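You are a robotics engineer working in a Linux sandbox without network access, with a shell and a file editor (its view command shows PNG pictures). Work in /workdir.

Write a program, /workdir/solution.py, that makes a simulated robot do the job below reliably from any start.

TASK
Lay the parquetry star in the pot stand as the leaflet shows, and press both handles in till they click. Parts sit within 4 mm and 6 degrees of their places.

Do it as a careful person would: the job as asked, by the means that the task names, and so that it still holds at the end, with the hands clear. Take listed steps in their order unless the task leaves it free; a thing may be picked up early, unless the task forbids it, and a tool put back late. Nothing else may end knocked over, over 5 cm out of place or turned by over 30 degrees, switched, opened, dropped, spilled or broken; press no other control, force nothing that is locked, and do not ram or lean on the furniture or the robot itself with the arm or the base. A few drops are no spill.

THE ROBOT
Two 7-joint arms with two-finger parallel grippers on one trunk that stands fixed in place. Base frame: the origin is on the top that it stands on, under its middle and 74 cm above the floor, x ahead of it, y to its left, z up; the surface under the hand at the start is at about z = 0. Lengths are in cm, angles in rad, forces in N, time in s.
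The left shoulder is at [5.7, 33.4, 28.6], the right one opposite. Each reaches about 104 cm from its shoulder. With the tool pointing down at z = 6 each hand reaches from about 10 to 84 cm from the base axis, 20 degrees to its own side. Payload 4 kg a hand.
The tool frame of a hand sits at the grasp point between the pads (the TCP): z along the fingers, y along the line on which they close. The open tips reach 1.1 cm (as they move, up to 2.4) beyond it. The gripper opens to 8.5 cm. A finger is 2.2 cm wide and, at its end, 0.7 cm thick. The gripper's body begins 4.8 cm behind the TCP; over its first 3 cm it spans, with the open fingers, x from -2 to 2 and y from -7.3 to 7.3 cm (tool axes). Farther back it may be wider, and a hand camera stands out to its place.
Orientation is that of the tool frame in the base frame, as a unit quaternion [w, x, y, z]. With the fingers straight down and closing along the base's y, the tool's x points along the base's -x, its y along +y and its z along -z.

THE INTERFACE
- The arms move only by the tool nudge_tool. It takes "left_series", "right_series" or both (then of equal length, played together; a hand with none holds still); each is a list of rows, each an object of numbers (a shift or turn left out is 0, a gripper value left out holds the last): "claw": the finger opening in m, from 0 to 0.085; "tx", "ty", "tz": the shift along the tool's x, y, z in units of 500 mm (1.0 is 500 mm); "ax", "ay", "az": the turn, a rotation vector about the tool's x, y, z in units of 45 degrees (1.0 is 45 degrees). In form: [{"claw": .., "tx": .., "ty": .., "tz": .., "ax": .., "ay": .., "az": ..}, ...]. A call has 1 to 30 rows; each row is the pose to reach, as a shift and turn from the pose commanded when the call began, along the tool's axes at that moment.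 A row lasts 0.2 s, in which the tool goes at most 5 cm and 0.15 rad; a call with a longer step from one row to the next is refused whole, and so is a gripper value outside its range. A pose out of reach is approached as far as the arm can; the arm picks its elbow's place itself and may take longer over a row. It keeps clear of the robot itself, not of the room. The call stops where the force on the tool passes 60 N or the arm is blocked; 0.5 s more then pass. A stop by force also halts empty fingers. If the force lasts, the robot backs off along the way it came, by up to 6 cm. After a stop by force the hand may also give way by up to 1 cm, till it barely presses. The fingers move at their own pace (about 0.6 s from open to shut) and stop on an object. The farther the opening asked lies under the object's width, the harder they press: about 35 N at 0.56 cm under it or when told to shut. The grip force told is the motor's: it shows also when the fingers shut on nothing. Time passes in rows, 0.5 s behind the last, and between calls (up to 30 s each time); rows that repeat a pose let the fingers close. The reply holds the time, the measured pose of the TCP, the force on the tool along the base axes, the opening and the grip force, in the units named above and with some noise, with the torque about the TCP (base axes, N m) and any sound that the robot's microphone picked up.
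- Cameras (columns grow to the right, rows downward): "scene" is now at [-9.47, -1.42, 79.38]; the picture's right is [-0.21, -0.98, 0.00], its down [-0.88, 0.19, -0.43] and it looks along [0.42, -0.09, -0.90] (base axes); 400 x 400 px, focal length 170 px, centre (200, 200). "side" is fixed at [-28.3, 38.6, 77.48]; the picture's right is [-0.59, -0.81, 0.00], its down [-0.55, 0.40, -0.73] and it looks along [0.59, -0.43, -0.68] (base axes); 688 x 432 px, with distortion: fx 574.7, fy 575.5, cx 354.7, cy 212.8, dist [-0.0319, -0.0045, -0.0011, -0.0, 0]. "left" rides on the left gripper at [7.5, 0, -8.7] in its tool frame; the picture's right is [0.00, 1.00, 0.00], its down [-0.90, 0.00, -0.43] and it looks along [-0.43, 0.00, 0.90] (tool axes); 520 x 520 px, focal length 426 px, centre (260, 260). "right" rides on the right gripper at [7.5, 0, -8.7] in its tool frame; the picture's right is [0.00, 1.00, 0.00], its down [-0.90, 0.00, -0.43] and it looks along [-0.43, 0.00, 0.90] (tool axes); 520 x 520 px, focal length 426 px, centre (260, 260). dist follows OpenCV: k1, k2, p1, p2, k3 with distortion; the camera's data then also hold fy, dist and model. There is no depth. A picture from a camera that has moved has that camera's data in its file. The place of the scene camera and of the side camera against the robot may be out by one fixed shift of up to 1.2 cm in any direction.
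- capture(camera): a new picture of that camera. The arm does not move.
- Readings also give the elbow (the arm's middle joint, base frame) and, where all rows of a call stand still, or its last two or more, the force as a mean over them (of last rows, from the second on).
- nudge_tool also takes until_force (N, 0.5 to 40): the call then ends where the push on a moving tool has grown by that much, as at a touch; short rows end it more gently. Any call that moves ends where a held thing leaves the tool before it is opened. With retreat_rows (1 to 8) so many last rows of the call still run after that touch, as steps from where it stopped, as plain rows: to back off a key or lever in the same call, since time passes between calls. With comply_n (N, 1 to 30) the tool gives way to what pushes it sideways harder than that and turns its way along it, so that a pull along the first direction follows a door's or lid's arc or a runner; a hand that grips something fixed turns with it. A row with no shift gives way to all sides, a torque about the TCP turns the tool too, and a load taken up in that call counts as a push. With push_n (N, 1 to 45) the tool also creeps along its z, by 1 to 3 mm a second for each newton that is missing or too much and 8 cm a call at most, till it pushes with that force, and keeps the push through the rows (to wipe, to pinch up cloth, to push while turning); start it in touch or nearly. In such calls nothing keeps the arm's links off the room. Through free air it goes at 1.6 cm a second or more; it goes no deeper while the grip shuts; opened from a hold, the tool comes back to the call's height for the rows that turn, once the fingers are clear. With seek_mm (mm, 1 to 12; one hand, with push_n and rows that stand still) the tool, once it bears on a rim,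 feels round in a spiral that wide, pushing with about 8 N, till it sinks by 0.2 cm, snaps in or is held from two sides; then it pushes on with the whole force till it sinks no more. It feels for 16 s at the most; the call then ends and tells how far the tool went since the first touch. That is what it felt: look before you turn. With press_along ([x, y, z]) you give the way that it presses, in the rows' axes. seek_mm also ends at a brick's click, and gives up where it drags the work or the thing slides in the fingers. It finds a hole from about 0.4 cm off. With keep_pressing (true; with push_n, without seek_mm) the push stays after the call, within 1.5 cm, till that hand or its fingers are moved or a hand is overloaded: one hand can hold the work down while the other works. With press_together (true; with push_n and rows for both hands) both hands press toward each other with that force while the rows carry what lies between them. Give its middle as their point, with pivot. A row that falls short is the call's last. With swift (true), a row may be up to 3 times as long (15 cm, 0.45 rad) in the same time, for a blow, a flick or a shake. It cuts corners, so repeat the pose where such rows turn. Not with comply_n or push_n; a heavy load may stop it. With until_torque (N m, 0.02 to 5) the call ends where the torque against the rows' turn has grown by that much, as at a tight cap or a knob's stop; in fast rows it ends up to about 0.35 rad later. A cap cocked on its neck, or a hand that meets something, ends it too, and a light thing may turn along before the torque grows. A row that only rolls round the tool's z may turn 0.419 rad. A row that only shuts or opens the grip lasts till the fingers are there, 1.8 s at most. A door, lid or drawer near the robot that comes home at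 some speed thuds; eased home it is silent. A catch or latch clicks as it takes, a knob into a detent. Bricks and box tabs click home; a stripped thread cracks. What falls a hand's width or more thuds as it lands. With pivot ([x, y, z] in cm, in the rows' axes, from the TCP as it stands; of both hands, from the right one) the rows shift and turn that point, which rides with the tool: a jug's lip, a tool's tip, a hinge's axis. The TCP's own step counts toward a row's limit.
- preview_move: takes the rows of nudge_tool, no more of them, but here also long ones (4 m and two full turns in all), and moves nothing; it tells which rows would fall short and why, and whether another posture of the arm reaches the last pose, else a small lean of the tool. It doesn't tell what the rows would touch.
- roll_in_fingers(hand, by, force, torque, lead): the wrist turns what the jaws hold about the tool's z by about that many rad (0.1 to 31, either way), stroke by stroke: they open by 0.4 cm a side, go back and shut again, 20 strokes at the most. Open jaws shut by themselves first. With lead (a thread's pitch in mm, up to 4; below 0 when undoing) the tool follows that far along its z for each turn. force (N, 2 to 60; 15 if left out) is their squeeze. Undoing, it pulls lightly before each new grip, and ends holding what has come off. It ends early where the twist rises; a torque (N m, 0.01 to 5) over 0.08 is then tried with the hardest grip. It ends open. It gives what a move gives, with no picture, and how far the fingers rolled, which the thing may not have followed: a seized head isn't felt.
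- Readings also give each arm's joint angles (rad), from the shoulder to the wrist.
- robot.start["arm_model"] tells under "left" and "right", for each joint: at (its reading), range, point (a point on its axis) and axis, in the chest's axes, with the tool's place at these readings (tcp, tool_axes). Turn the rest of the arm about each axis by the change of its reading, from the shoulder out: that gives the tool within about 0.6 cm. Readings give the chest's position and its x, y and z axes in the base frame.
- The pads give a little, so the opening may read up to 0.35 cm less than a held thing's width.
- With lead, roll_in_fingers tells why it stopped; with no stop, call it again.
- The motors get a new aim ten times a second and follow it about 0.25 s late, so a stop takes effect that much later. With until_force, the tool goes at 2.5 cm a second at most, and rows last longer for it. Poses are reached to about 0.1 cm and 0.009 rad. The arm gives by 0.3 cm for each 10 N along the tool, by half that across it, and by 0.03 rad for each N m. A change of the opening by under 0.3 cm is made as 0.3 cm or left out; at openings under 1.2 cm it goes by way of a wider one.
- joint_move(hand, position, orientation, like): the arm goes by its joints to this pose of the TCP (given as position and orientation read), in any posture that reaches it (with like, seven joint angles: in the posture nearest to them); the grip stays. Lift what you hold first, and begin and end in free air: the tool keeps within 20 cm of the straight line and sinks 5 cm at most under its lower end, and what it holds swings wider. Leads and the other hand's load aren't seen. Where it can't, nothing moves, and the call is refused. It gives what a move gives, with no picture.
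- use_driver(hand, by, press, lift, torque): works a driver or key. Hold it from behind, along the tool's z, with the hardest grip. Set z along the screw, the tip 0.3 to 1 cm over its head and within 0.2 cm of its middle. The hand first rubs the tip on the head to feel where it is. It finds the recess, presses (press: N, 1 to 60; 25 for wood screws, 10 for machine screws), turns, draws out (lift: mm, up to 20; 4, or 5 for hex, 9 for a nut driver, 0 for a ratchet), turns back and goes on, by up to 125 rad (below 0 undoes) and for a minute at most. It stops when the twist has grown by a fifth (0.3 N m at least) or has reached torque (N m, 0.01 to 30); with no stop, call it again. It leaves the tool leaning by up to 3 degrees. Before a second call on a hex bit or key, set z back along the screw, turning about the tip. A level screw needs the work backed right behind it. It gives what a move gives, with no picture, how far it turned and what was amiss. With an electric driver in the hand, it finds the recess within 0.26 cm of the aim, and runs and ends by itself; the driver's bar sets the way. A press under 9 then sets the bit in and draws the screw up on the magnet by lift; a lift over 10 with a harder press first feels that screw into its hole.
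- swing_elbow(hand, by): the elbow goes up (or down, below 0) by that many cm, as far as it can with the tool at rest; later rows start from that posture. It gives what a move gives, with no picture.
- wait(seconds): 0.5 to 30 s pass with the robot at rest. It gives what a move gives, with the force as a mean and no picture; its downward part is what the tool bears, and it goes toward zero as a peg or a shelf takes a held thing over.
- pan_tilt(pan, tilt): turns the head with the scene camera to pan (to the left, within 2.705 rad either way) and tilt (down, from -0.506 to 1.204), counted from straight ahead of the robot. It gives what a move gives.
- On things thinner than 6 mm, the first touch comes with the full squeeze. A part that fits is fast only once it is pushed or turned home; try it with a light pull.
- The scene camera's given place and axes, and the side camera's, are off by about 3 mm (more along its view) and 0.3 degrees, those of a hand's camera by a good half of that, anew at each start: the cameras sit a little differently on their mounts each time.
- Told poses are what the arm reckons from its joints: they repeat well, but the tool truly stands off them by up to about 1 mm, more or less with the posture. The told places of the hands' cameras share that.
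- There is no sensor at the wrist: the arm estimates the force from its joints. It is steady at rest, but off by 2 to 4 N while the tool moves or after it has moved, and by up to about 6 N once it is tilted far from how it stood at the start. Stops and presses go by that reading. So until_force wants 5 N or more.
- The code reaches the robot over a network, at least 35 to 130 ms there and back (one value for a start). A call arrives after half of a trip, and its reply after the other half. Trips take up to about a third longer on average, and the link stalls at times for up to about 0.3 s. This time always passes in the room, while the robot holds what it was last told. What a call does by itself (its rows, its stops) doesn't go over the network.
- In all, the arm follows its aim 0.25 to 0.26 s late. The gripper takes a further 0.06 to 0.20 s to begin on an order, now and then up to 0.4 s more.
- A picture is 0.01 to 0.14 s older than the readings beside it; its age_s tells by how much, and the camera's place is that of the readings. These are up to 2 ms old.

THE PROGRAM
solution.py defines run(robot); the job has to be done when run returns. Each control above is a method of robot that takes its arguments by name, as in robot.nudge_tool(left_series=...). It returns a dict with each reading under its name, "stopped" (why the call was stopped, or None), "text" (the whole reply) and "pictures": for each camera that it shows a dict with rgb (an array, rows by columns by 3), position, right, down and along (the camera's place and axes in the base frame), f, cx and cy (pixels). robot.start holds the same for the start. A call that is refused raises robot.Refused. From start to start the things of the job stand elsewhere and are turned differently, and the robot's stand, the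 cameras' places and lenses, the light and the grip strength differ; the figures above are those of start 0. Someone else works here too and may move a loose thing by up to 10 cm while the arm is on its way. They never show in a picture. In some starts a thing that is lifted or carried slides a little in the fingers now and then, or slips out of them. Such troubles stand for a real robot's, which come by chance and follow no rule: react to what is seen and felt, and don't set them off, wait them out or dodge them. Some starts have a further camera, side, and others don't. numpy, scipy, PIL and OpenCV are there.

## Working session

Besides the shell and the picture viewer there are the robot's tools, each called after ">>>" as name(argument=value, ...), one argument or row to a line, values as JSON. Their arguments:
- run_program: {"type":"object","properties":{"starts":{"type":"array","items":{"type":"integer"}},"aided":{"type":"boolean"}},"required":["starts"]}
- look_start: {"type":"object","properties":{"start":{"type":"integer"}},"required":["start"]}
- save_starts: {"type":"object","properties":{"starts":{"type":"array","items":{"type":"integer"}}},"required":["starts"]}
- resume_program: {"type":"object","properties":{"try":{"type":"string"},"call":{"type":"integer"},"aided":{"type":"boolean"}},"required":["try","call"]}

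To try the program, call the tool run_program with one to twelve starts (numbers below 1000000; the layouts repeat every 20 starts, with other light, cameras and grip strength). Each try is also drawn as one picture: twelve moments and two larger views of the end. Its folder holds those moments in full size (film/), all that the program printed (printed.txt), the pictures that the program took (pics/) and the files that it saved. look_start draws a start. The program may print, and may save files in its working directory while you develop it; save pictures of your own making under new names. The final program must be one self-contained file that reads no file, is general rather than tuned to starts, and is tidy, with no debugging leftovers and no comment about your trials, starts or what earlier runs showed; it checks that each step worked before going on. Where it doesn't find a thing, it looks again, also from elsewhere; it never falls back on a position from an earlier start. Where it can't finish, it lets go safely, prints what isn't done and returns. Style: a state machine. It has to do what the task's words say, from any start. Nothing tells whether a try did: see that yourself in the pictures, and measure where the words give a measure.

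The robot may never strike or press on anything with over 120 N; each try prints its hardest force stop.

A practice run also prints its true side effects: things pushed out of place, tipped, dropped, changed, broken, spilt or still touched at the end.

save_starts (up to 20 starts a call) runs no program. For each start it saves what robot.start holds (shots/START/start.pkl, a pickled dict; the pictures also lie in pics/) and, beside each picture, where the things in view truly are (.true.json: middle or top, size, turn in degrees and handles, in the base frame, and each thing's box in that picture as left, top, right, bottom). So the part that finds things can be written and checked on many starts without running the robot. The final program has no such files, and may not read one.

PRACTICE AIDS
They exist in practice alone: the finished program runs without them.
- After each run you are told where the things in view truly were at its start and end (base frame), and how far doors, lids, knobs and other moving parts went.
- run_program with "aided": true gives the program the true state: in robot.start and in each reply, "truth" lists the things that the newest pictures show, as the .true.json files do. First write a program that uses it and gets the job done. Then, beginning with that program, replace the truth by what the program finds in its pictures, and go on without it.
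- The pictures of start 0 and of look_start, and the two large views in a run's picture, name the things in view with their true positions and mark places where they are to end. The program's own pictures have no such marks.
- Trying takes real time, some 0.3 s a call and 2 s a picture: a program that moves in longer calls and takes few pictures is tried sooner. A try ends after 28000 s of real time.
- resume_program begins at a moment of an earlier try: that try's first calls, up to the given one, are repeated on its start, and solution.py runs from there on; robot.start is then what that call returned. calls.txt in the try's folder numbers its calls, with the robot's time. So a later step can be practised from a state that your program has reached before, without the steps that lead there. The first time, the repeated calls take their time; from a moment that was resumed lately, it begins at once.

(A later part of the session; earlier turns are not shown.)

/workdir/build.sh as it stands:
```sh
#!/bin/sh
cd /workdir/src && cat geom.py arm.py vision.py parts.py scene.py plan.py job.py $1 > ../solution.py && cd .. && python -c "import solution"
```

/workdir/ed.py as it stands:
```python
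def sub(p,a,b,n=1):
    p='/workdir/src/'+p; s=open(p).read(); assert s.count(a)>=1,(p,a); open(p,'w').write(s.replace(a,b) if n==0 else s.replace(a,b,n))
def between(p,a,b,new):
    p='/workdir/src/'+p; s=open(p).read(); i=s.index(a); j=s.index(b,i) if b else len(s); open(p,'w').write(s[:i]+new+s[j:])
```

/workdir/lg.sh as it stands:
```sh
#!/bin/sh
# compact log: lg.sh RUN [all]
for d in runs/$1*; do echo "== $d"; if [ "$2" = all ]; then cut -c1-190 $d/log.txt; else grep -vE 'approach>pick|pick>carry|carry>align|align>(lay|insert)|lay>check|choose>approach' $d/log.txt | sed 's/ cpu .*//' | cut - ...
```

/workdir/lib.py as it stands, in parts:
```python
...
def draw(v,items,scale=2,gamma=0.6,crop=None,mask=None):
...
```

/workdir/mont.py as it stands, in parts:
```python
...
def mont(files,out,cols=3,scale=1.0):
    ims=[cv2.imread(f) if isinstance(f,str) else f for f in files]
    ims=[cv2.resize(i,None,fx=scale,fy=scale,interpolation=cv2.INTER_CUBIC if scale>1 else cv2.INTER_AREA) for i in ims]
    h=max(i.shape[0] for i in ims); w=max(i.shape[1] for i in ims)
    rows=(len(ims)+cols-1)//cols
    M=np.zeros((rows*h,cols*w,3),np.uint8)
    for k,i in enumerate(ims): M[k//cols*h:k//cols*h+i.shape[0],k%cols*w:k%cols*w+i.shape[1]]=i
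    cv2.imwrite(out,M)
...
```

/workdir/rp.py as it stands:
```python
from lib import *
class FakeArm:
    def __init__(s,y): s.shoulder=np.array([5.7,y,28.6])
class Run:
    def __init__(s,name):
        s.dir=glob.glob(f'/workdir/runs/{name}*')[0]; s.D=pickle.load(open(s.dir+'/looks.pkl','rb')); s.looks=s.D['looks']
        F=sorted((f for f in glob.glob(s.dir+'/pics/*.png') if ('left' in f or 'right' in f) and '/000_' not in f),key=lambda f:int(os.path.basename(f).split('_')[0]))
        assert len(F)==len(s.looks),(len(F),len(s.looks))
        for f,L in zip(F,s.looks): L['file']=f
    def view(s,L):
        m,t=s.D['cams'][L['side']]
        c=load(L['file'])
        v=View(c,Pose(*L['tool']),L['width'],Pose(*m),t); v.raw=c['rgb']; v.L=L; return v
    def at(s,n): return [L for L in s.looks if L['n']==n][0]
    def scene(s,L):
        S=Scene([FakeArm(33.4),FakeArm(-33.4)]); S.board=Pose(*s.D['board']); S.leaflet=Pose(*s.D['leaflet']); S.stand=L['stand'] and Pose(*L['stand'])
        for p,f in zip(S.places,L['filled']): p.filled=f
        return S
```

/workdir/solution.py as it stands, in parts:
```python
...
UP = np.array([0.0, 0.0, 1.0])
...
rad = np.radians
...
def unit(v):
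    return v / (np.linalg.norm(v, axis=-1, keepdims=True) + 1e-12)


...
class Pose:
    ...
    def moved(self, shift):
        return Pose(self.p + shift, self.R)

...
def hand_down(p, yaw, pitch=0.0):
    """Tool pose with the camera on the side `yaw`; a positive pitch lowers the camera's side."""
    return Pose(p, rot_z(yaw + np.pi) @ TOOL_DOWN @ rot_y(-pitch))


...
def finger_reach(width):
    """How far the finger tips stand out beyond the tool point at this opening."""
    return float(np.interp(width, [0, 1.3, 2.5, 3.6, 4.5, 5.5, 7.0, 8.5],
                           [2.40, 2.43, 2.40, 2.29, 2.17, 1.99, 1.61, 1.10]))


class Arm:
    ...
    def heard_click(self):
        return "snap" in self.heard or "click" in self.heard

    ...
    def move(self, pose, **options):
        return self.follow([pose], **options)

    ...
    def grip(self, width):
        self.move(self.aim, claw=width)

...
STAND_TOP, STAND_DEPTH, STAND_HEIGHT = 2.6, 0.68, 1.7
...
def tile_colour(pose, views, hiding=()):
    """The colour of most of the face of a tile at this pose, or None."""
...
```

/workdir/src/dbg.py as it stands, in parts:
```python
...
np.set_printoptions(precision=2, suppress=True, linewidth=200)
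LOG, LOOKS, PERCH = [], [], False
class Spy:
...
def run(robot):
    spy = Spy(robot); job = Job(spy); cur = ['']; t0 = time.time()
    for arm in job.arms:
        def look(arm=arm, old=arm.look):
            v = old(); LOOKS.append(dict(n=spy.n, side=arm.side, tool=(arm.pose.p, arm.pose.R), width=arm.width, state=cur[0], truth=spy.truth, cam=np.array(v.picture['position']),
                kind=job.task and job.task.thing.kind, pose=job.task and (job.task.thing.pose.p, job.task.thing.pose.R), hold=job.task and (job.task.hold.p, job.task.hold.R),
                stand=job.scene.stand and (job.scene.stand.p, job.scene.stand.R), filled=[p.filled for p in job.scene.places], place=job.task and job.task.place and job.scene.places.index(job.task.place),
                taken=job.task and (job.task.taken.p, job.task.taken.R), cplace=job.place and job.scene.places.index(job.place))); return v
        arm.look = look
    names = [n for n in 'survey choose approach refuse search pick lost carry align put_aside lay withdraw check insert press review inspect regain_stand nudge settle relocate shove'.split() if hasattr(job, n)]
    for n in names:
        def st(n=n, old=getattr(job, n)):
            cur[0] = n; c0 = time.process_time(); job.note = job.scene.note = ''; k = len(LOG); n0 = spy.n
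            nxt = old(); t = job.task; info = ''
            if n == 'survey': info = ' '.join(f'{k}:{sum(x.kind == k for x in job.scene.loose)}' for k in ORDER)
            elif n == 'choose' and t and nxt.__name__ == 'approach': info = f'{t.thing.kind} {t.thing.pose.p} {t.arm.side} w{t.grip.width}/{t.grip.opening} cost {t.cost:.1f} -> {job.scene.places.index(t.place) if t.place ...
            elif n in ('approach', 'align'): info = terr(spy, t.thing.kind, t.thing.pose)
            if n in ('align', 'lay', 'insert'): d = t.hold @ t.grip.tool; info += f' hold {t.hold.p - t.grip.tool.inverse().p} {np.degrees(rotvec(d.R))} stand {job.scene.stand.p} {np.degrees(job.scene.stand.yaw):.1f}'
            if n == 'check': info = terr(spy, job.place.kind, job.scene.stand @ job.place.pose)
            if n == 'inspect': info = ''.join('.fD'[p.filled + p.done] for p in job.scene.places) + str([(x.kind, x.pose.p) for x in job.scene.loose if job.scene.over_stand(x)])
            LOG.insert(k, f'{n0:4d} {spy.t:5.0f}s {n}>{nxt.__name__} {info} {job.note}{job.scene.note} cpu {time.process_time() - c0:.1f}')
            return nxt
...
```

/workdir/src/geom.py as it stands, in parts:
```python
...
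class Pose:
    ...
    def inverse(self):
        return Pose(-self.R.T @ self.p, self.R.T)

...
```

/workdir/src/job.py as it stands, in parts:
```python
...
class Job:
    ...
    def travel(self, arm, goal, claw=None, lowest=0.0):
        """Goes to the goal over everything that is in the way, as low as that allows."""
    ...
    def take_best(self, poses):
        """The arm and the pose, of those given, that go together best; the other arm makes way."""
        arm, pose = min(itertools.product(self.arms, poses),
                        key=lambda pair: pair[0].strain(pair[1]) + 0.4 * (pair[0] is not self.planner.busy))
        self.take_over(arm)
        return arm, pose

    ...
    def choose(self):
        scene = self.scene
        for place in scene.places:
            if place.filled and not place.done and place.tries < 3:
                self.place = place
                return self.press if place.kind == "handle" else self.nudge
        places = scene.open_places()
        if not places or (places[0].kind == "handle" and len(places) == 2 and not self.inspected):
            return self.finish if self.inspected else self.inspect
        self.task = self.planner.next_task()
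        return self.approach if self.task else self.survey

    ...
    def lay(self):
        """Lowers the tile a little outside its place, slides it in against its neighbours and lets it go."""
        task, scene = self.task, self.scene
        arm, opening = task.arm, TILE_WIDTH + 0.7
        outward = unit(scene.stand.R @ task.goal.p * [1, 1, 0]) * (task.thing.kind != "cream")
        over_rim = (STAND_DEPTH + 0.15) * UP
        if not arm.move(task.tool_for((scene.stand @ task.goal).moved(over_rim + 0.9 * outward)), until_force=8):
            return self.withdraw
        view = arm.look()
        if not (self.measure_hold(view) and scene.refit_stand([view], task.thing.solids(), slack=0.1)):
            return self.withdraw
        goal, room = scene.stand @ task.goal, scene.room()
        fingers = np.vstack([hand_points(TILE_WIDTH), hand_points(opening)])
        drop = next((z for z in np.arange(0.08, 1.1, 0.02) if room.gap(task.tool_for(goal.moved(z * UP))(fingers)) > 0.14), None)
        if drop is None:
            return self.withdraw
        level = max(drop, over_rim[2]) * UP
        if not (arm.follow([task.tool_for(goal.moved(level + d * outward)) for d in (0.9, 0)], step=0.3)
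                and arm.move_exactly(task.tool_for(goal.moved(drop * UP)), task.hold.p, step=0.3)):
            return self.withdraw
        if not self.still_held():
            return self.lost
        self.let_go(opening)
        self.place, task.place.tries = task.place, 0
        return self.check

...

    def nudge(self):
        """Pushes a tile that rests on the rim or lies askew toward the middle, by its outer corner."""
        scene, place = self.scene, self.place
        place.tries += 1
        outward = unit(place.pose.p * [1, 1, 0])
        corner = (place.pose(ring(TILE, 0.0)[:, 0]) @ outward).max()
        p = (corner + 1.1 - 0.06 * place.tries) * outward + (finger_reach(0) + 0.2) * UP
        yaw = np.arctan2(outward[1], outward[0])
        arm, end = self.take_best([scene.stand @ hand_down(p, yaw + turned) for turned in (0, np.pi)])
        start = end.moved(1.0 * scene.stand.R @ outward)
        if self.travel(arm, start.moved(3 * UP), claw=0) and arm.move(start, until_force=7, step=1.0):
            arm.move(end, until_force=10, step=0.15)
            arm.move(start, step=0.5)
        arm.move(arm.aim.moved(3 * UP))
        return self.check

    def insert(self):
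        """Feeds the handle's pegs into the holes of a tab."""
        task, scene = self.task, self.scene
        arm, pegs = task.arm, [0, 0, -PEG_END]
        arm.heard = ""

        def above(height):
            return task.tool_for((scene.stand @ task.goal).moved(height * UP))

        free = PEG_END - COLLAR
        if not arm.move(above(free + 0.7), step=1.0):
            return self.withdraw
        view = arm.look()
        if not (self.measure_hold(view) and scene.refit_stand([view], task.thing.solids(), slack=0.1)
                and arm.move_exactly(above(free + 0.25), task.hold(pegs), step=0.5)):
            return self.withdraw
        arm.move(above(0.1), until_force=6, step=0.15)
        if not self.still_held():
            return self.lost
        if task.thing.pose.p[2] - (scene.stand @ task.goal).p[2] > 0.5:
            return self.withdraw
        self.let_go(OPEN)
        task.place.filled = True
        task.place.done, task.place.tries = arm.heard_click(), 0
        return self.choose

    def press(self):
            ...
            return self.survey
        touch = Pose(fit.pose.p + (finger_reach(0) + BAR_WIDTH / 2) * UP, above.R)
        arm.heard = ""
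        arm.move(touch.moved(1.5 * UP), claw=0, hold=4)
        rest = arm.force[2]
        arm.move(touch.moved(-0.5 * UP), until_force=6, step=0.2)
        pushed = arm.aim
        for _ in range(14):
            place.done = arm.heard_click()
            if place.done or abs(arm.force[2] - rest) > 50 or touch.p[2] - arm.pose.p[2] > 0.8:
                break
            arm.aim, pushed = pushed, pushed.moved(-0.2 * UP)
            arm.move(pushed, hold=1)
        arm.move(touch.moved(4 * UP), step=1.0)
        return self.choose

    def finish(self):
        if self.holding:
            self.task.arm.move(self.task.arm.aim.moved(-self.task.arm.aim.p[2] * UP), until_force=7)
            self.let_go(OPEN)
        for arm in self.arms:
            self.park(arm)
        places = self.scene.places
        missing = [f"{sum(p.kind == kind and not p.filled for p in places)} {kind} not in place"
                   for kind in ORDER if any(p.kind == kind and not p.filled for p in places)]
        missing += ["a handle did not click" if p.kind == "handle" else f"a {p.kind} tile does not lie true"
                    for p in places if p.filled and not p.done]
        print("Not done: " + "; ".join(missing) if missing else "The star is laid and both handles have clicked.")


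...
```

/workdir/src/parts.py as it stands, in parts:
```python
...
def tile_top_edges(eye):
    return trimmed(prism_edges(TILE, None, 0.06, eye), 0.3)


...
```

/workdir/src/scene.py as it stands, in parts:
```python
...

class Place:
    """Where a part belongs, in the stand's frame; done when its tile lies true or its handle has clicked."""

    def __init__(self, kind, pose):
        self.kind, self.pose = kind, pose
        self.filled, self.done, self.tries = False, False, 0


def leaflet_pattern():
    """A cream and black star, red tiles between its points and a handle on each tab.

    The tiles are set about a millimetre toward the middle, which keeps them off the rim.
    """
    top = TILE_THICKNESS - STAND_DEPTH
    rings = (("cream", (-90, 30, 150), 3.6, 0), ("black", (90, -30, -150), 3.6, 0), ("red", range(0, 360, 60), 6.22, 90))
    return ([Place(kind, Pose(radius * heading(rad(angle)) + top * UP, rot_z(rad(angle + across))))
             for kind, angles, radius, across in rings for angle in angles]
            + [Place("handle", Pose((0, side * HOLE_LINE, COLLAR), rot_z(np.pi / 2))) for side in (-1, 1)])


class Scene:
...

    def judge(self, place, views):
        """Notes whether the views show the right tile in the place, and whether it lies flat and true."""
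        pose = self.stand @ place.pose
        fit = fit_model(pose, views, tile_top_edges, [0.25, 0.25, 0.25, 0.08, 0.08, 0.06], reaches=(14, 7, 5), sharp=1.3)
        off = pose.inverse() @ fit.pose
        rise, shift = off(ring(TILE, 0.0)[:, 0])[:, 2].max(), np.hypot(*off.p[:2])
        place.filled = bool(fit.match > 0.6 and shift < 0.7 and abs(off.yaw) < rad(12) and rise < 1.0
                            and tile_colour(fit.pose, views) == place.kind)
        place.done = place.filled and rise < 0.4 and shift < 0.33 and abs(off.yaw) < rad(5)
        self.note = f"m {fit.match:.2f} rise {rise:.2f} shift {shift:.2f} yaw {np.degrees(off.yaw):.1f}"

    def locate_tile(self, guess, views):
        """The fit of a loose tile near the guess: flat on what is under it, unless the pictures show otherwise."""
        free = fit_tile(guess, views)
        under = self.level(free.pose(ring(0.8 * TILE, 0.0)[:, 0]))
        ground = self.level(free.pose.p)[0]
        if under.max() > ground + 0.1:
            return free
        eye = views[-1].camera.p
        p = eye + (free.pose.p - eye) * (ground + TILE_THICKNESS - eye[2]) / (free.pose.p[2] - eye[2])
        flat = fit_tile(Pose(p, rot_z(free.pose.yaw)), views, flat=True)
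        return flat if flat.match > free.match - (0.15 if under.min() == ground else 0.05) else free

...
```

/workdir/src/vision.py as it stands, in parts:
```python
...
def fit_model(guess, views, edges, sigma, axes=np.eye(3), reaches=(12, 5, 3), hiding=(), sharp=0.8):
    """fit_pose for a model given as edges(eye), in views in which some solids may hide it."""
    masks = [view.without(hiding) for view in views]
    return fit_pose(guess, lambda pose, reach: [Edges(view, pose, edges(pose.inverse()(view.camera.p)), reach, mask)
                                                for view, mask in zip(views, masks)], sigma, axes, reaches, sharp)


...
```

>>> run_program(
  starts=[16,0],
  aided=true,
)

```text
start 16: the program ran to its end; ended at 566 s after 472 calls; force stops 0; side effects: none; picture: runs/012_start16/film.png
truly, at the start (base frame, cm): cream diamond middle [32.0, 24.3, 1.6], turned 24.0 degrees; black diamond middle [23.2, 16.5, 1.6], turned -14.0 degrees; cream diamond middle [23.2, -23.7, 1.6], turned -14.0 degrees; black diamond middle [32.0, -17.1, 1.6], turned 24.0 degrees; cream diamond middle [40.8, 16.5, 1.6], turned -8.0 degrees; black diamond middle [44.6, -25.5, 1.6], turned 157.0 degrees; red diamond middle [32.0, 17.1, 1.6], turned 24.0 degrees; red diamond middle [20.2, 24.8, 1.6], turned -64.0 degrees; red diamond middle [32.6, 38.5, 0.7], turned -17.0 degrees; red diamond middle [17.9, -3.6, 1.4], turned -101.0 degrees; red diamond middle [40.8, -16.5, 1.6], turned -8.0 degrees; red diamond middle [32.0, -24.3, 1.6], turned 24.0 degrees; bar handle middle [40.9, 32.5, 1.5], turned -68.0 degrees; bar handle middle [37.9, -44.1, 0.6], turned -95.0 degrees; pot stand middle [32.0, 0.0, 1.8], turned -90.0 degrees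; parquetry project board middle [32.0, 0.0, 1.2], turned -90.0 degrees
truly, at the end (base frame, cm): cream diamond middle [29.0, 1.8, 2.6], turned -30.0 degrees; black diamond middle [32.1, 3.5, 2.6], turned -90.0 degrees; cream diamond middle [32.3, -3.7, 2.6], turned -91.0 degrees; black diamond middle [35.3, -1.9, 2.6], turned -31.0 degrees; cream diamond middle [35.2, 1.7, 2.6], turned 30.0 degrees; black diamond middle [29.2, -1.8, 2.6], turned -151.0 degrees; red diamond middle [35.2, 5.6, 2.9], turned -30.0 degrees; red diamond middle [38.4, 0.0, 2.6], turned -91.0 degrees; red diamond middle [35.3, -5.6, 2.6], turned 30.0 degrees; red diamond middle [26.0, -0.2, 2.6], turned -90.0 degrees; red diamond middle [29.1, 5.4, 2.6], turned 30.0 degrees; red diamond middle [29.0, -5.5, 2.6], turned -29.0 degrees; bar handle middle [40.9, 32.5, 1.5], turned -68.0 degrees; bar handle middle [37.9, -44.1, 0.6], turned -95.0 degrees; pot stand middle [32.2, -0.1, 1.8], turned -90.0 degrees; parquetry project board middle [32.0, 0.0, 1.2], turned -90.0 degrees

  File "solution.py", line 1225, in run
    state = state()
  File "solution.py", line 1684, in st
    if n == 'inspect': info = ''.join('.fD'[p.filled + p.done] for p in job.scene.places) + str([(x.kind, x.pose.p) for x in job.scene.loose if job.scene.over_stand(x)])
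                              ~~~~~~~^^^^^^^^^^^^^^^^^^^^^^^^^^^^^^^^^^^^^^^^^^^^^^^^^^^^
  File "solution.py", line 1684, in <genexpr>
    if n == 'inspect': info = ''.join('.fD'[p.filled + p.done] for p in job.scene.places) + str([(x.kind, x.pose.p) for x in job.scene.loose if job.scene.over_stand(x)])
                                      ~~~~~^^^^^^^^^^^^^^^^^^^
TypeError: string indices must be integers, not 'numpy.bool'

566s sim 461s real {'survey': 1, 'approach': 14, 'pick': 12, 'lay': 12, 'nudge': 2}

start 0: the program ran to its end; ended at 358 s after 301 calls; force stops 0; side effects: none; picture: runs/012_start0/film.png
truly, at the start (base frame, cm): cream diamond middle [32.0, 19.3, 1.6], turned 24.0 degrees; black diamond middle [26.6, 11.5, 1.6], turned -18.0 degrees; cream diamond middle [23.2, -28.7, 1.6], turned -14.0 degrees; black diamond middle [32.0, -22.1, 1.6], turned 24.0 degrees; cream diamond middle [40.8, 11.5, 1.6], turned -8.0 degrees; black diamond middle [42.0, -31.0, 1.6], turned -164.0 degrees; red diamond middle [43.5, 28.6, 1.6], turned -171.0 degrees; red diamond middle [23.2, 21.4, 1.6], turned -170.0 degrees; red diamond middle [40.8, 18.7, 1.6], turned -8.0 degrees; red diamond middle [23.2, -21.5, 1.6], turned -14.0 degrees; red diamond middle [44.5, -22.9, 1.6], turned -121.0 degrees; red diamond middle [32.0, -29.3, 1.6], turned 24.0 degrees; bar handle middle [32.1, 31.8, 1.2], turned 111.0 degrees; bar handle middle [29.3, -47.8, 0.6], turned -20.0 degrees; parquetry leaflet middle [60.4, -0.9, 13.3], turned -88.0 degrees; pot stand middle [32.0, -5.0, 1.8], turned -90.0 degrees
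truly, at the end (base frame, cm): cream diamond middle [28.9, -3.2, 2.6], turned -30.0 degrees; black diamond middle [32.0, -1.4, 2.6], turned -90.0 degrees; cream diamond middle [32.0, -8.7, 2.6], turned -90.0 degrees; black diamond middle [35.1, -6.8, 2.6], turned -30.0 degrees; cream diamond middle [35.1, -3.2, 2.6], turned 30.0 degrees; black diamond middle [28.9, -6.9, 2.6], turned -148.0 degrees; red diamond middle [43.5, 28.6, 1.6], turned -171.0 degrees; red diamond middle [23.2, 21.4, 1.6], turned -170.0 degrees; red diamond middle [35.4, 0.8, 3.2], turned -29.0 degrees; red diamond middle [23.2, -21.5, 1.6], turned -14.0 degrees; red diamond middle [38.3, -5.0, 2.6], turned -89.0 degrees; red diamond middle [32.0, -29.3, 1.6], turned 24.0 degrees; bar handle middle [32.2, 31.8, 1.2], turned 111.0 degrees; bar handle middle [29.3, -47.8, 0.6], turned -20.0 degrees; pot stand middle [32.0, -5.0, 1.8], turned -90.0 degrees; parquetry project board middle [32.0, -5.0, 1.2], turned -90.0 degrees

  File "solution.py", line 1225, in run
    state = state()
  File "solution.py", line 1684, in st
    if n == 'inspect': info = ''.join('.fD'[p.filled + p.done] for p in job.scene.places) + str([(x.kind, x.pose.p) for x in job.scene.loose if job.scene.over_stand(x)])
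                              ~~~~~~~^^^^^^^^^^^^^^^^^^^^^^^^^^^^^^^^^^^^^^^^^^^^^^^^^^^^
  File "solution.py", line 1684, in <genexpr>
    if n == 'inspect': info = ''.join('.fD'[p.filled + p.done] for p in job.scene.places) + str([(x.kind, x.pose.p) for x in job.scene.loose if job.scene.over_stand(x)])
                                      ~~~~~^^^^^^^^^^^^^^^^^^^
TypeError: string indices must be integers, not 'numpy.bool'

357s sim 283s real {'survey': 1, 'approach': 9, 'pick': 9, 'lay': 8, 'search': 1}
```

```bash
cd /workdir; ./lg.sh 012
```

```text
== runs/012_start0
   0    43s survey>choose cream:3 black:3 red:6 handle:2 
  55    86s check>choose err [ 0.06  0.01 -0.05] yaw 0.2 tilt 0.0/0 m 0.98 rise 0.22 shift 0.03 yaw -0.6
  84   117s check>choose err [ 0.01 -0.02 -0.03] yaw 0.2 tilt 0.0/0 m 0.97 rise 0.17 shift 0.06 yaw -1.2
 101   146s pick>search  
 107   152s search>choose  
 133   184s check>choose err [-0.06 -0.16 -0.12] yaw -0.0 tilt 0.0/0 m 0.87 rise 0.23 shift 0.04 yaw 0.6
 160   210s check>choose err [ 0.03 -0.01 -0.08] yaw -1.0 tilt 0.0/0 m 0.85 rise 0.24 shift 0.09 yaw 1.7
 188   238s check>choose err [-0.11  0.08 -0.09] yaw -0.1 tilt 0.0/0 m 0.95 rise 0.23 shift 0.12 yaw 0.2
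 224   280s check>choose err [ 0.03  0.08 -0.05] yaw -1.8 tilt 0.0/0 m 0.89 rise 0.20 shift 0.08 yaw -0.0
 251   310s check>choose err [-0.04 -0.   -0.02] yaw -0.8 tilt 0.0/0 m 0.95 rise 0.15 shift 0.11 yaw -0.0
 285   346s check>inspect err [-0.25 -0.43 -0.62] yaw -0.6 tilt 0.0/0 m 0.91 rise 1.01 shift 0.51 yaw 0.4
Traceback (most recent call last):
  File "solution.py", line 1696, in run
    try: job.run()
         ~~~~~~~^^
  File "solution.py", line 1225, in run
    state = state()
  File "solution.py", line 1684, in st
    if n == 'inspect': info = ''.join('.fD'[p.filled + p.done] for p in job.scene.places) + str([(x.kind, x.pose.p) for x in job.scene.loose if job.scene.over_stand(x)])
                              ~~~~~~~^^^^^^^^^^^^^^^^^^^^^^^^^^^^^^^^^^^^^^^^^^^^^^^^^^^^
  File "solution.py", line 1684, in <genexpr>
    if n == 'inspect': info = ''.join('.fD'[p.filled + p.done] for p in job.scene.places) + str([(x.kind, x.pose.p) for x in job.scene.loose if job.scene.over_stand(x)])
                                      ~~~~~^^^^^^^^^^^^^^^^^^^
TypeError: string indices must be integers, not 'numpy.bool'

== runs/012_start16
   0    45s survey>choose cream:3 black:3 red:6 handle:2 
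  59    91s check>choose err [-0.02 -0.06 -0.03] yaw -0.1 tilt 0.0/0 m 0.94 rise 0.31 shift 0.08 yaw -0.7
  88   123s check>choose err [-0.05 -0.02 -0.01] yaw -0.0 tilt 0.0/0 m 0.97 rise 0.28 shift 0.10 yaw -0.6
 124   172s check>choose err [0.09 0.03 0.05] yaw 0.1 tilt 0.0/0 m 0.98 rise 0.19 shift 0.15 yaw 0.4
 150   200s check>choose err [-0.12 -0.06  0.06] yaw 0.1 tilt 0.0/0 m 0.92 rise 0.38 shift 0.23 yaw 0.1
 176   229s check>choose err [0.02 0.02 0.06] yaw -0.1 tilt 0.0/0 m 0.88 rise 0.26 shift 0.14 yaw -0.5
 207   272s check>choose err [-0.08 -0.22 -0.06] yaw -0.1 tilt 0.0/0 m 0.91 rise 0.36 shift 0.16 yaw 0.1
 213   281s approach>choose err [-0.03 -0.06  0.  ] yaw 0.1 tilt 20.6/23 
 253   323s check>choose err [ 0.12 -0.35 -0.32] yaw -0.1 tilt 0.0/12 m 0.88 rise 0.21 shift 0.10 yaw 2.1
 288   359s check>choose err [-0.01 -0.12 -0.05] yaw -0.1 tilt 0.0/0 m 0.99 rise 0.33 shift 0.09 yaw -0.3
 321   392s check>choose err [-0.17 -0.27 -0.31] yaw -0.3 tilt 0.0/12 m 0.95 rise 0.63 shift 0.19 yaw 0.0
 327   392s choose>nudge  
 327   404s nudge>check  
 333   409s check>choose err [-0.06 -0.13 -0.25] yaw -0.3 tilt 0.0/9 m 0.95 rise 0.27 shift 0.10 yaw 1.8
 369   445s check>choose err [-0.    0.01 -0.05] yaw -1.2 tilt 0.0/0 m 0.91 rise 0.12 shift 0.08 yaw 0.5
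 375   450s approach>choose err [-0.02 -0.09  0.06] yaw -2.0 tilt 22.8/23 
 411   500s check>choose err [ 0.06  0.13 -0.23] yaw -0.1 tilt 0.0/12 m 0.96 rise 0.80 shift 0.12 yaw 0.2
 418   500s choose>nudge  
 418   513s nudge>check  
 425   519s check>choose err [ 0.18 -0.03  0.05] yaw -0.2 tilt 0.0/0 m 0.99 rise 0.28 shift 0.16 yaw 0.5
 455   554s check>choose err [0.04 0.03 0.1 ] yaw -0.1 tilt 0.0/0 m 0.99 rise 0.17 shift 0.12 yaw -0.3
 462   554s choose>inspect  
Traceback (most recent call last):
  File "solution.py", line 1696, in run
    try: job.run()
         ~~~~~~~^^
  File "solution.py", line 1225, in run
    state = state()
  File "solution.py", line 1684, in st
    if n == 'inspect': info = ''.join('.fD'[p.filled + p.done] for p in job.scene.places) + str([(x.kind, x.pose.p) for x in job.scene.loose if job.scene.over_stand(x)])
                              ~~~~~~~^^^^^^^^^^^^^^^^^^^^^^^^^^^^^^^^^^^^^^^^^^^^^^^^^^^^
  File "solution.py", line 1684, in <genexpr>
    if n == 'inspect': info = ''.join('.fD'[p.filled + p.done] for p in job.scene.places) + str([(x.kind, x.pose.p) for x in job.scene.loose if job.scene.over_stand(x)])
                                      ~~~~~^^^^^^^^^^^^^^^^^^^
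TypeError: string indices must be integers, not 'numpy.bool'
```

```bash
cd /workdir && sed -i "s/'.fD'\[p.filled + p.done\]/'.fD'[int(p.filled) + int(p.done)]/" src/dbg.py && cat > u1.py <<'E'
from rp import *
R=Run('012_start16'); ims=[]
C=[L for L in R.looks if L['state']=='check']
for a,b in zip(C[::2],C[1::2]):
    if not any(k<a['n']<k+8 for k in (253,288,333)): continue
    V=[R.view(a),R.view(b)]; S=R.scene(a); pl=S.places[a['cplace']]; pose=S.stand@pl.pose
    f=fit_model(pose, V, tile_top_edges, [0.25, 0.25, 0.25, 0.08, 0.08, 0.06], reaches=(14, 7, 5), sharp=1.3)
    for v in V: ims.append(draw(v,[(f.pose(tile_top_edges(f.pose.inverse()(v.camera.p))),(0,255,0))],scale=2.4,crop=(pose.p,220)))
mont(ims[::2]+ims[1::2],'v/a.png',3)
E
python u1.py
```

```text
(no output)
```

View /workdir/v/a.png

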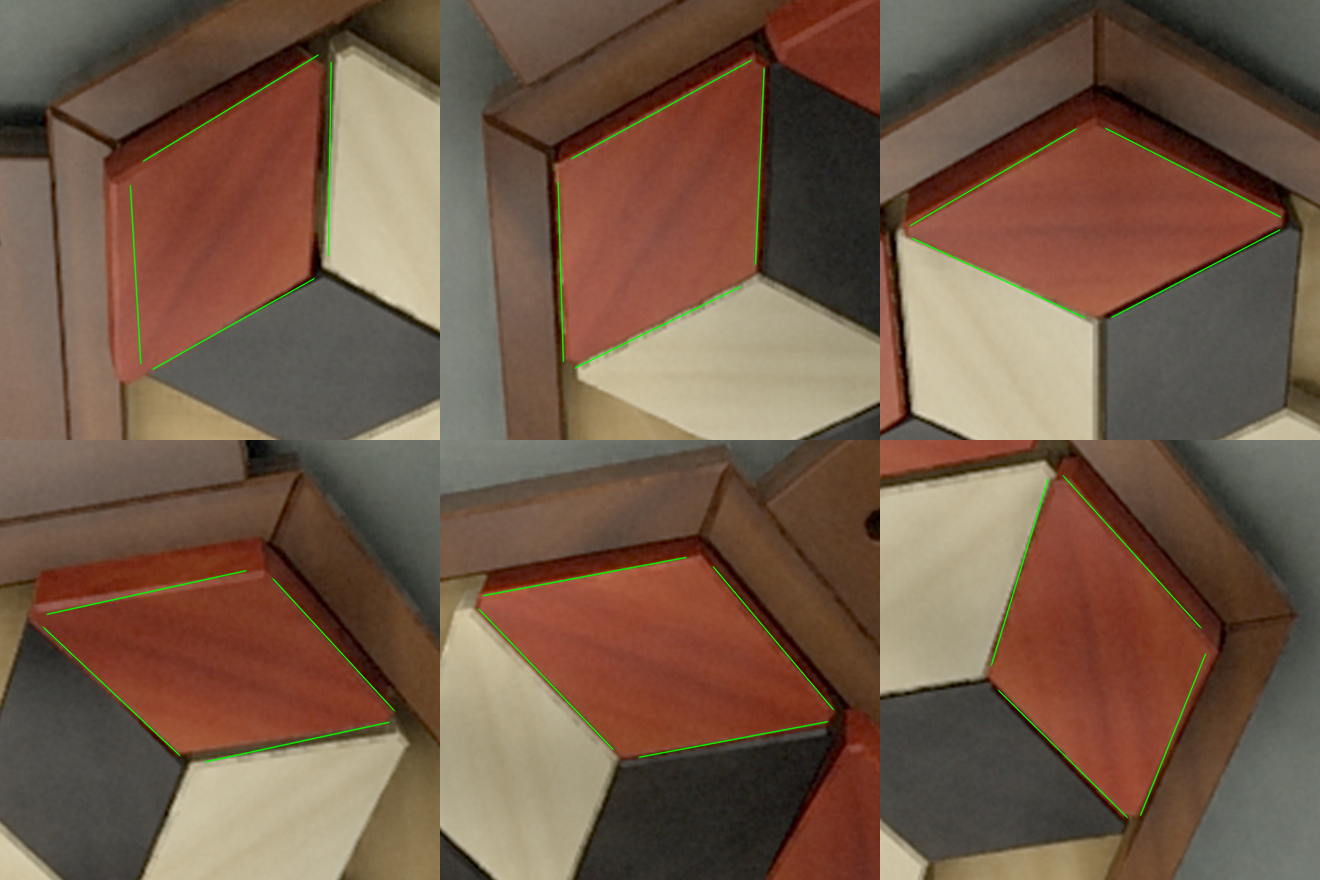

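```bash
cd /workdir && grep -A3 -B3 "pick>search" runs/012_start0/log.txt | cut -c1-200; python - <<'E'
from ed import *
between('scene.py','    def judge(','    def locate_tile(','''    def judge(self, place, views):
        """Notes whether the views show the right tile in the place, and how far it lies off."""
        pose = self.stand @ place.pose
        fit = fit_model(pose, views, tile_top_edges, [0.25, 0.25, 0.2, 0.03, 0.03, 0.06], reaches=(14, 7, 5), sharp=1.3)
        off = pose.inverse() @ fit.pose
        shift, turned = np.hypot(*off.p[:2]), abs(off.yaw)
        place.filled = bool(fit.match > 0.6 and shift < 0.8 and turned < rad(12) and off.p[2] < 1.0
                            and tile_colour(fit.pose, views) == place.kind)
        place.true = bool(place.filled and shift < 0.33 and turned < rad(5))
        place.home = place.home and place.filled
        self.note = f"m {fit.match:.2f} off {off.p} yaw {np.degrees(off.yaw):.1f}"

''')
between('scene.py','class Place:','def leaflet_pattern','''class Place:
    """Where a part belongs, in the stand's frame.

    filled: the part is there; true: it is seen not to lie askew; home: it is felt to be down, or has clicked.
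    """

    def __init__(self, kind, pose):
        self.kind, self.pose = kind, pose
        self.filled, self.true, self.home, self.tries = False, False, False, 0


''')
sub('job.py','''            if place.filled and not place.done and place.tries < 3:
                self.place = place
                return self.press if place.kind == "handle" else self.nudge
''','''            if place.filled and not (place.true and place.home) and place.tries < 4:
                self.place = place
                return self.press if place.kind == "handle" else self.feel if place.true else self.nudge
''')
sub('job.py','''    def nudge(self):''','''    def feel(self):
        """Presses lightly on the tile's outer part, which seats it and tells whether it is down."""
        scene, place = self.scene, self.place
        outward = unit(place.pose.p * [1, 1, 0])
        p = place.pose.p + (0.6 if place.kind == "red" else 1.2) * outward + finger_reach(0) * UP
        p = scene.stand(p) + (STAND_TOP - scene.stand.p[2]) * UP
        arm, touch = self.take_best([hand_down(p, self.planner.busy.aim.yaw + turned) for turned in rad([0, 60, -60, 180])])
        if not self.travel(arm, touch.moved(1.5 * UP), claw=0):
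            place.tries += 1
            return self.choose
        arm.grip(0)
        arm.move(touch.moved(-0.2 * UP), step=0.3, hold=2)
        place.home = arm.pose.p[2] - p[2] < 0.2
        self.note = f"high {arm.pose.p[2] - p[2]:.2f} F {arm.force}"
        arm.move(touch.moved(2 * UP), step=1.0)
        return self.choose if place.home else self.nudge

    def nudge(self):''')
sub('job.py','''        task.place.filled = True
        task.place.done, task.place.tries = arm.heard_click(), 0
''','''        task.place.filled = task.place.true = True
        task.place.home, task.place.tries = arm.heard_click(), 0
''')
sub('job.py','''            place.done = arm.heard_click()
            if place.done or''','''            place.home = arm.heard_click()
            if place.home or''')
sub('job.py','if p.filled and not p.done]','if p.filled and not (p.true and p.home)]')
sub('job.py','self.place, task.place.tries = task.place, 0','self.place, task.place.home, task.place.tries = task.place, False, 0')
sub('dbg.py',"int(p.done)","int(p.true) + int(p.home)")
sub('dbg.py',"'.fD'","'.ftD'")
sub('dbg.py',"nudge settle","nudge feel")
sub('dbg.py',"if n == 'check': info","if n in ('check', 'feel'): info")
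E
sed -i 's/choose>approach/choose>(approach|feel|nudge|press)/' lg.sh
./build.sh dbg.py && sed -i 's/\[\], \[\], False/[], [], True/' solution.py
```

```text
  84   117s check>choose err [ 0.01 -0.02 -0.03] yaw 0.2 tilt 0.0/0 m 0.97 rise 0.17 shift 0.06 yaw -1.2 cpu 0.2
  90   117s choose>approach cream [ 23.2  -28.91   2.17] left w3.55/4.7 cost 0.7 -> 0 q3 0.21  cpu 0.1
  90   139s approach>pick err [-0.05 -0.09  0.05] yaw -0.0 tilt 0.0/0  cpu 1.1
 101   146s pick>search   cpu 0.0
 107   152s search>choose   cpu 2.3
 113   152s choose>approach cream [ 23.44 -34.42   2.2 ] left w3.55/4.7 cost 0.3 -> 0 q3 -0.17  cpu 0.1
 113   160s approach>pick err [-0.04 -0.   -0.  ] yaw -0.2 tilt 0.0/0  cpu 0.9
```

>>> run_program(
  starts=[16,0,17],
  aided=true,
)

```text
start 16: the program ran to its end; ended at 2379 s after 1738 calls; force stops 0; side effects: none; picture: runs/013_start16/film.png
truly, at the start (base frame, cm): cream diamond middle [32.0, 24.3, 1.6], turned 24.0 degrees; black diamond middle [23.2, 16.5, 1.6], turned -14.0 degrees; cream diamond middle [23.2, -23.7, 1.6], turned -14.0 degrees; black diamond middle [32.0, -17.1, 1.6], turned 24.0 degrees; cream diamond middle [40.8, 16.5, 1.6], turned -8.0 degrees; black diamond middle [44.6, -25.5, 1.6], turned 157.0 degrees; red diamond middle [32.0, 17.1, 1.6], turned 24.0 degrees; red diamond middle [20.2, 24.8, 1.6], turned -64.0 degrees; red diamond middle [32.6, 38.5, 0.7], turned -17.0 degrees; red diamond middle [17.9, -3.6, 1.4], turned -101.0 degrees; red diamond middle [40.8, -16.5, 1.6], turned -8.0 degrees; red diamond middle [32.0, -24.3, 1.6], turned 24.0 degrees; bar handle middle [40.9, 32.5, 1.5], turned -68.0 degrees; bar handle middle [37.9, -44.1, 0.6], turned -95.0 degrees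; pot stand middle [32.0, 0.0, 1.8], turned -90.0 degrees; parquetry project board middle [32.0, 0.0, 1.2], turned -90.0 degrees
truly, at the end (base frame, cm): cream diamond middle [28.9, 1.7, 2.6], turned -31.0 degrees; black diamond middle [32.1, 3.4, 2.6], turned -90.0 degrees; cream diamond middle [32.2, -3.6, 2.6], turned -90.0 degrees; black diamond middle [35.4, -1.9, 2.6], turned -30.0 degrees; cream diamond middle [35.2, 1.7, 2.6], turned 30.0 degrees; black diamond middle [28.8, -1.9, 2.6], turned -151.0 degrees; red diamond middle [35.2, 5.4, 2.6], turned -30.0 degrees; red diamond middle [25.7, -0.1, 2.6], turned 90.0 degrees; red diamond middle [35.2, -5.5, 2.6], turned 30.0 degrees; red diamond middle [38.4, 0.0, 2.6], turned -90.0 degrees; red diamond middle [28.9, 5.4, 2.6], turned 30.0 degrees; red diamond middle [28.9, -5.5, 2.6], turned -30.0 degrees; bar handle middle [30.3, -18.0, 1.5], turned 0.0 degrees; bar handle middle [33.1, -0.3, 3.8], turned 171.0 degrees
Not done: 2 handle not in place
2378s sim 2302s real {'survey': 1, 'approach': 46, 'pick': 43, 'lay': 12, 'feel': 13, 'refuse': 2, 'regain_stand': 59, 'put_aside': 29, 'inspect': 1}

start 0: the program ran to its end; ended at 2427 s after 1954 calls; force stops 0; side effects: none; picture: runs/013_start0/film.png
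truly, at the start (base frame, cm): cream diamond middle [32.0, 19.3, 1.6], turned 24.0 degrees; black diamond middle [26.6, 11.5, 1.6], turned -18.0 degrees; cream diamond middle [23.2, -28.7, 1.6], turned -14.0 degrees; black diamond middle [32.0, -22.1, 1.6], turned 24.0 degrees; cream diamond middle [40.8, 11.5, 1.6], turned -8.0 degrees; black diamond middle [42.0, -31.0, 1.6], turned -164.0 degrees; red diamond middle [43.5, 28.6, 1.6], turned -171.0 degrees; red diamond middle [23.2, 21.4, 1.6], turned -170.0 degrees; red diamond middle [40.8, 18.7, 1.6], turned -8.0 degrees; red diamond middle [23.2, -21.5, 1.6], turned -14.0 degrees; red diamond middle [44.5, -22.9, 1.6], turned -121.0 degrees; red diamond middle [32.0, -29.3, 1.6], turned 24.0 degrees; bar handle middle [32.1, 31.8, 1.2], turned 111.0 degrees; bar handle middle [29.3, -47.8, 0.6], turned -20.0 degrees; parquetry leaflet middle [60.4, -0.9, 13.3], turned -88.0 degrees; pot stand middle [32.0, -5.0, 1.8], turned -90.0 degrees
truly, at the end (base frame, cm): cream diamond middle [28.9, -3.1, 2.6], turned -30.0 degrees; black diamond middle [32.0, -1.4, 2.6], turned -90.0 degrees; cream diamond middle [31.9, -8.4, 2.6], turned -90.0 degrees; black diamond middle [35.2, -6.8, 2.6], turned -30.0 degrees; cream diamond middle [35.1, -3.2, 2.6], turned 30.0 degrees; black diamond middle [28.8, -6.7, 2.6], turned -150.0 degrees; red diamond middle [28.9, -10.4, 2.6], turned 150.0 degrees; red diamond middle [28.9, 0.5, 2.6], turned -150.0 degrees; red diamond middle [35.2, 0.4, 2.6], turned -30.0 degrees; red diamond middle [25.7, -4.9, 2.6], turned -90.0 degrees; red diamond middle [35.0, -10.3, 2.6], turned -150.0 degrees; red diamond middle [38.4, -5.0, 2.6], turned 90.0 degrees; bar handle middle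 [32.0, -14.8, 3.9], turned 90.0 degrees; bar handle middle [33.2, -21.9, 1.5], turned -135.0 degrees
Not done: 2 handle not in place
2427s sim 2221s real {'survey': 2, 'approach': 54, 'pick': 45, 'lay': 12, 'feel': 12, 'lost': 3, 'search': 5, 'inspect': 5, 'nudge': 1, 'regain_stand': 45, 'put_aside': 28, 'refuse': 6}

start 17: the program ran to its end; ended at 2418 s after 1760 calls; force stops 0; side effects: none; picture: runs/013_start17/film.png
truly, at the start (base frame, cm): cream diamond middle [35.2, 38.2, 0.7], turned -178.0 degrees; black diamond middle [22.7, 25.7, 1.6], turned 32.0 degrees; cream diamond middle [23.2, -23.7, 1.6], turned -14.0 degrees; black diamond middle [32.0, -17.1, 1.6], turned 24.0 degrees; cream diamond middle [40.8, 16.5, 1.6], turned -8.0 degrees; black diamond middle [43.0, -24.0, 1.6], turned -92.0 degrees; red diamond middle [32.0, 17.1, 1.6], turned 24.0 degrees; red diamond middle [17.9, 3.7, 1.4], turned -79.0 degrees; red diamond middle [42.5, 24.7, 1.6], turned 156.0 degrees; red diamond middle [23.2, -16.5, 1.6], turned -14.0 degrees; red diamond middle [40.8, -16.5, 1.6], turned -8.0 degrees; red diamond middle [32.0, -24.3, 1.6], turned 24.0 degrees; bar handle middle [32.0, 31.2, 3.5], turned -90.0 degrees; bar handle middle [31.5, -36.3, 0.9], turned -89.0 degrees; parquetry leaflet middle [60.6, -0.2, 13.3], turned -89.0 degrees; pot stand middle [32.0, 0.0, 1.8], turned -90.0 degrees
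truly, at the end (base frame, cm): cream diamond middle [32.2, -3.6, 2.6], turned 90.0 degrees; black diamond middle [29.0, -1.8, 2.6], turned 32.0 degrees; cream diamond middle [28.8, 1.8, 2.6], turned -28.0 degrees; black diamond middle [35.4, -2.1, 2.6], turned -30.0 degrees; cream diamond middle [35.3, 1.7, 2.6], turned 30.0 degrees; black diamond middle [32.1, 3.6, 2.6], turned -90.0 degrees; red diamond middle [35.2, 5.3, 2.6], turned -30.0 degrees; red diamond middle [35.2, -5.6, 2.6], turned -150.0 degrees; red diamond middle [29.0, 5.4, 2.6], turned -150.0 degrees; red diamond middle [29.0, -5.5, 2.6], turned -30.0 degrees; red diamond middle [25.7, -0.2, 2.6], turned 91.0 degrees; red diamond middle [38.4, -0.1, 2.6], turned 90.0 degrees; bar handle middle [32.0, 7.7, 3.5], turned -89.0 degrees; bar handle middle [31.5, -36.4, 0.9], turned -89.0 degrees
Not done: 2 handle not in place
2418s sim 2336s real {'survey': 3, 'approach': 44, 'pick': 43, 'lay': 12, 'feel': 13, 'nudge': 1, 'inspect': 1, 'regain_stand': 58, 'put_aside': 29, 'refuse': 1}
```

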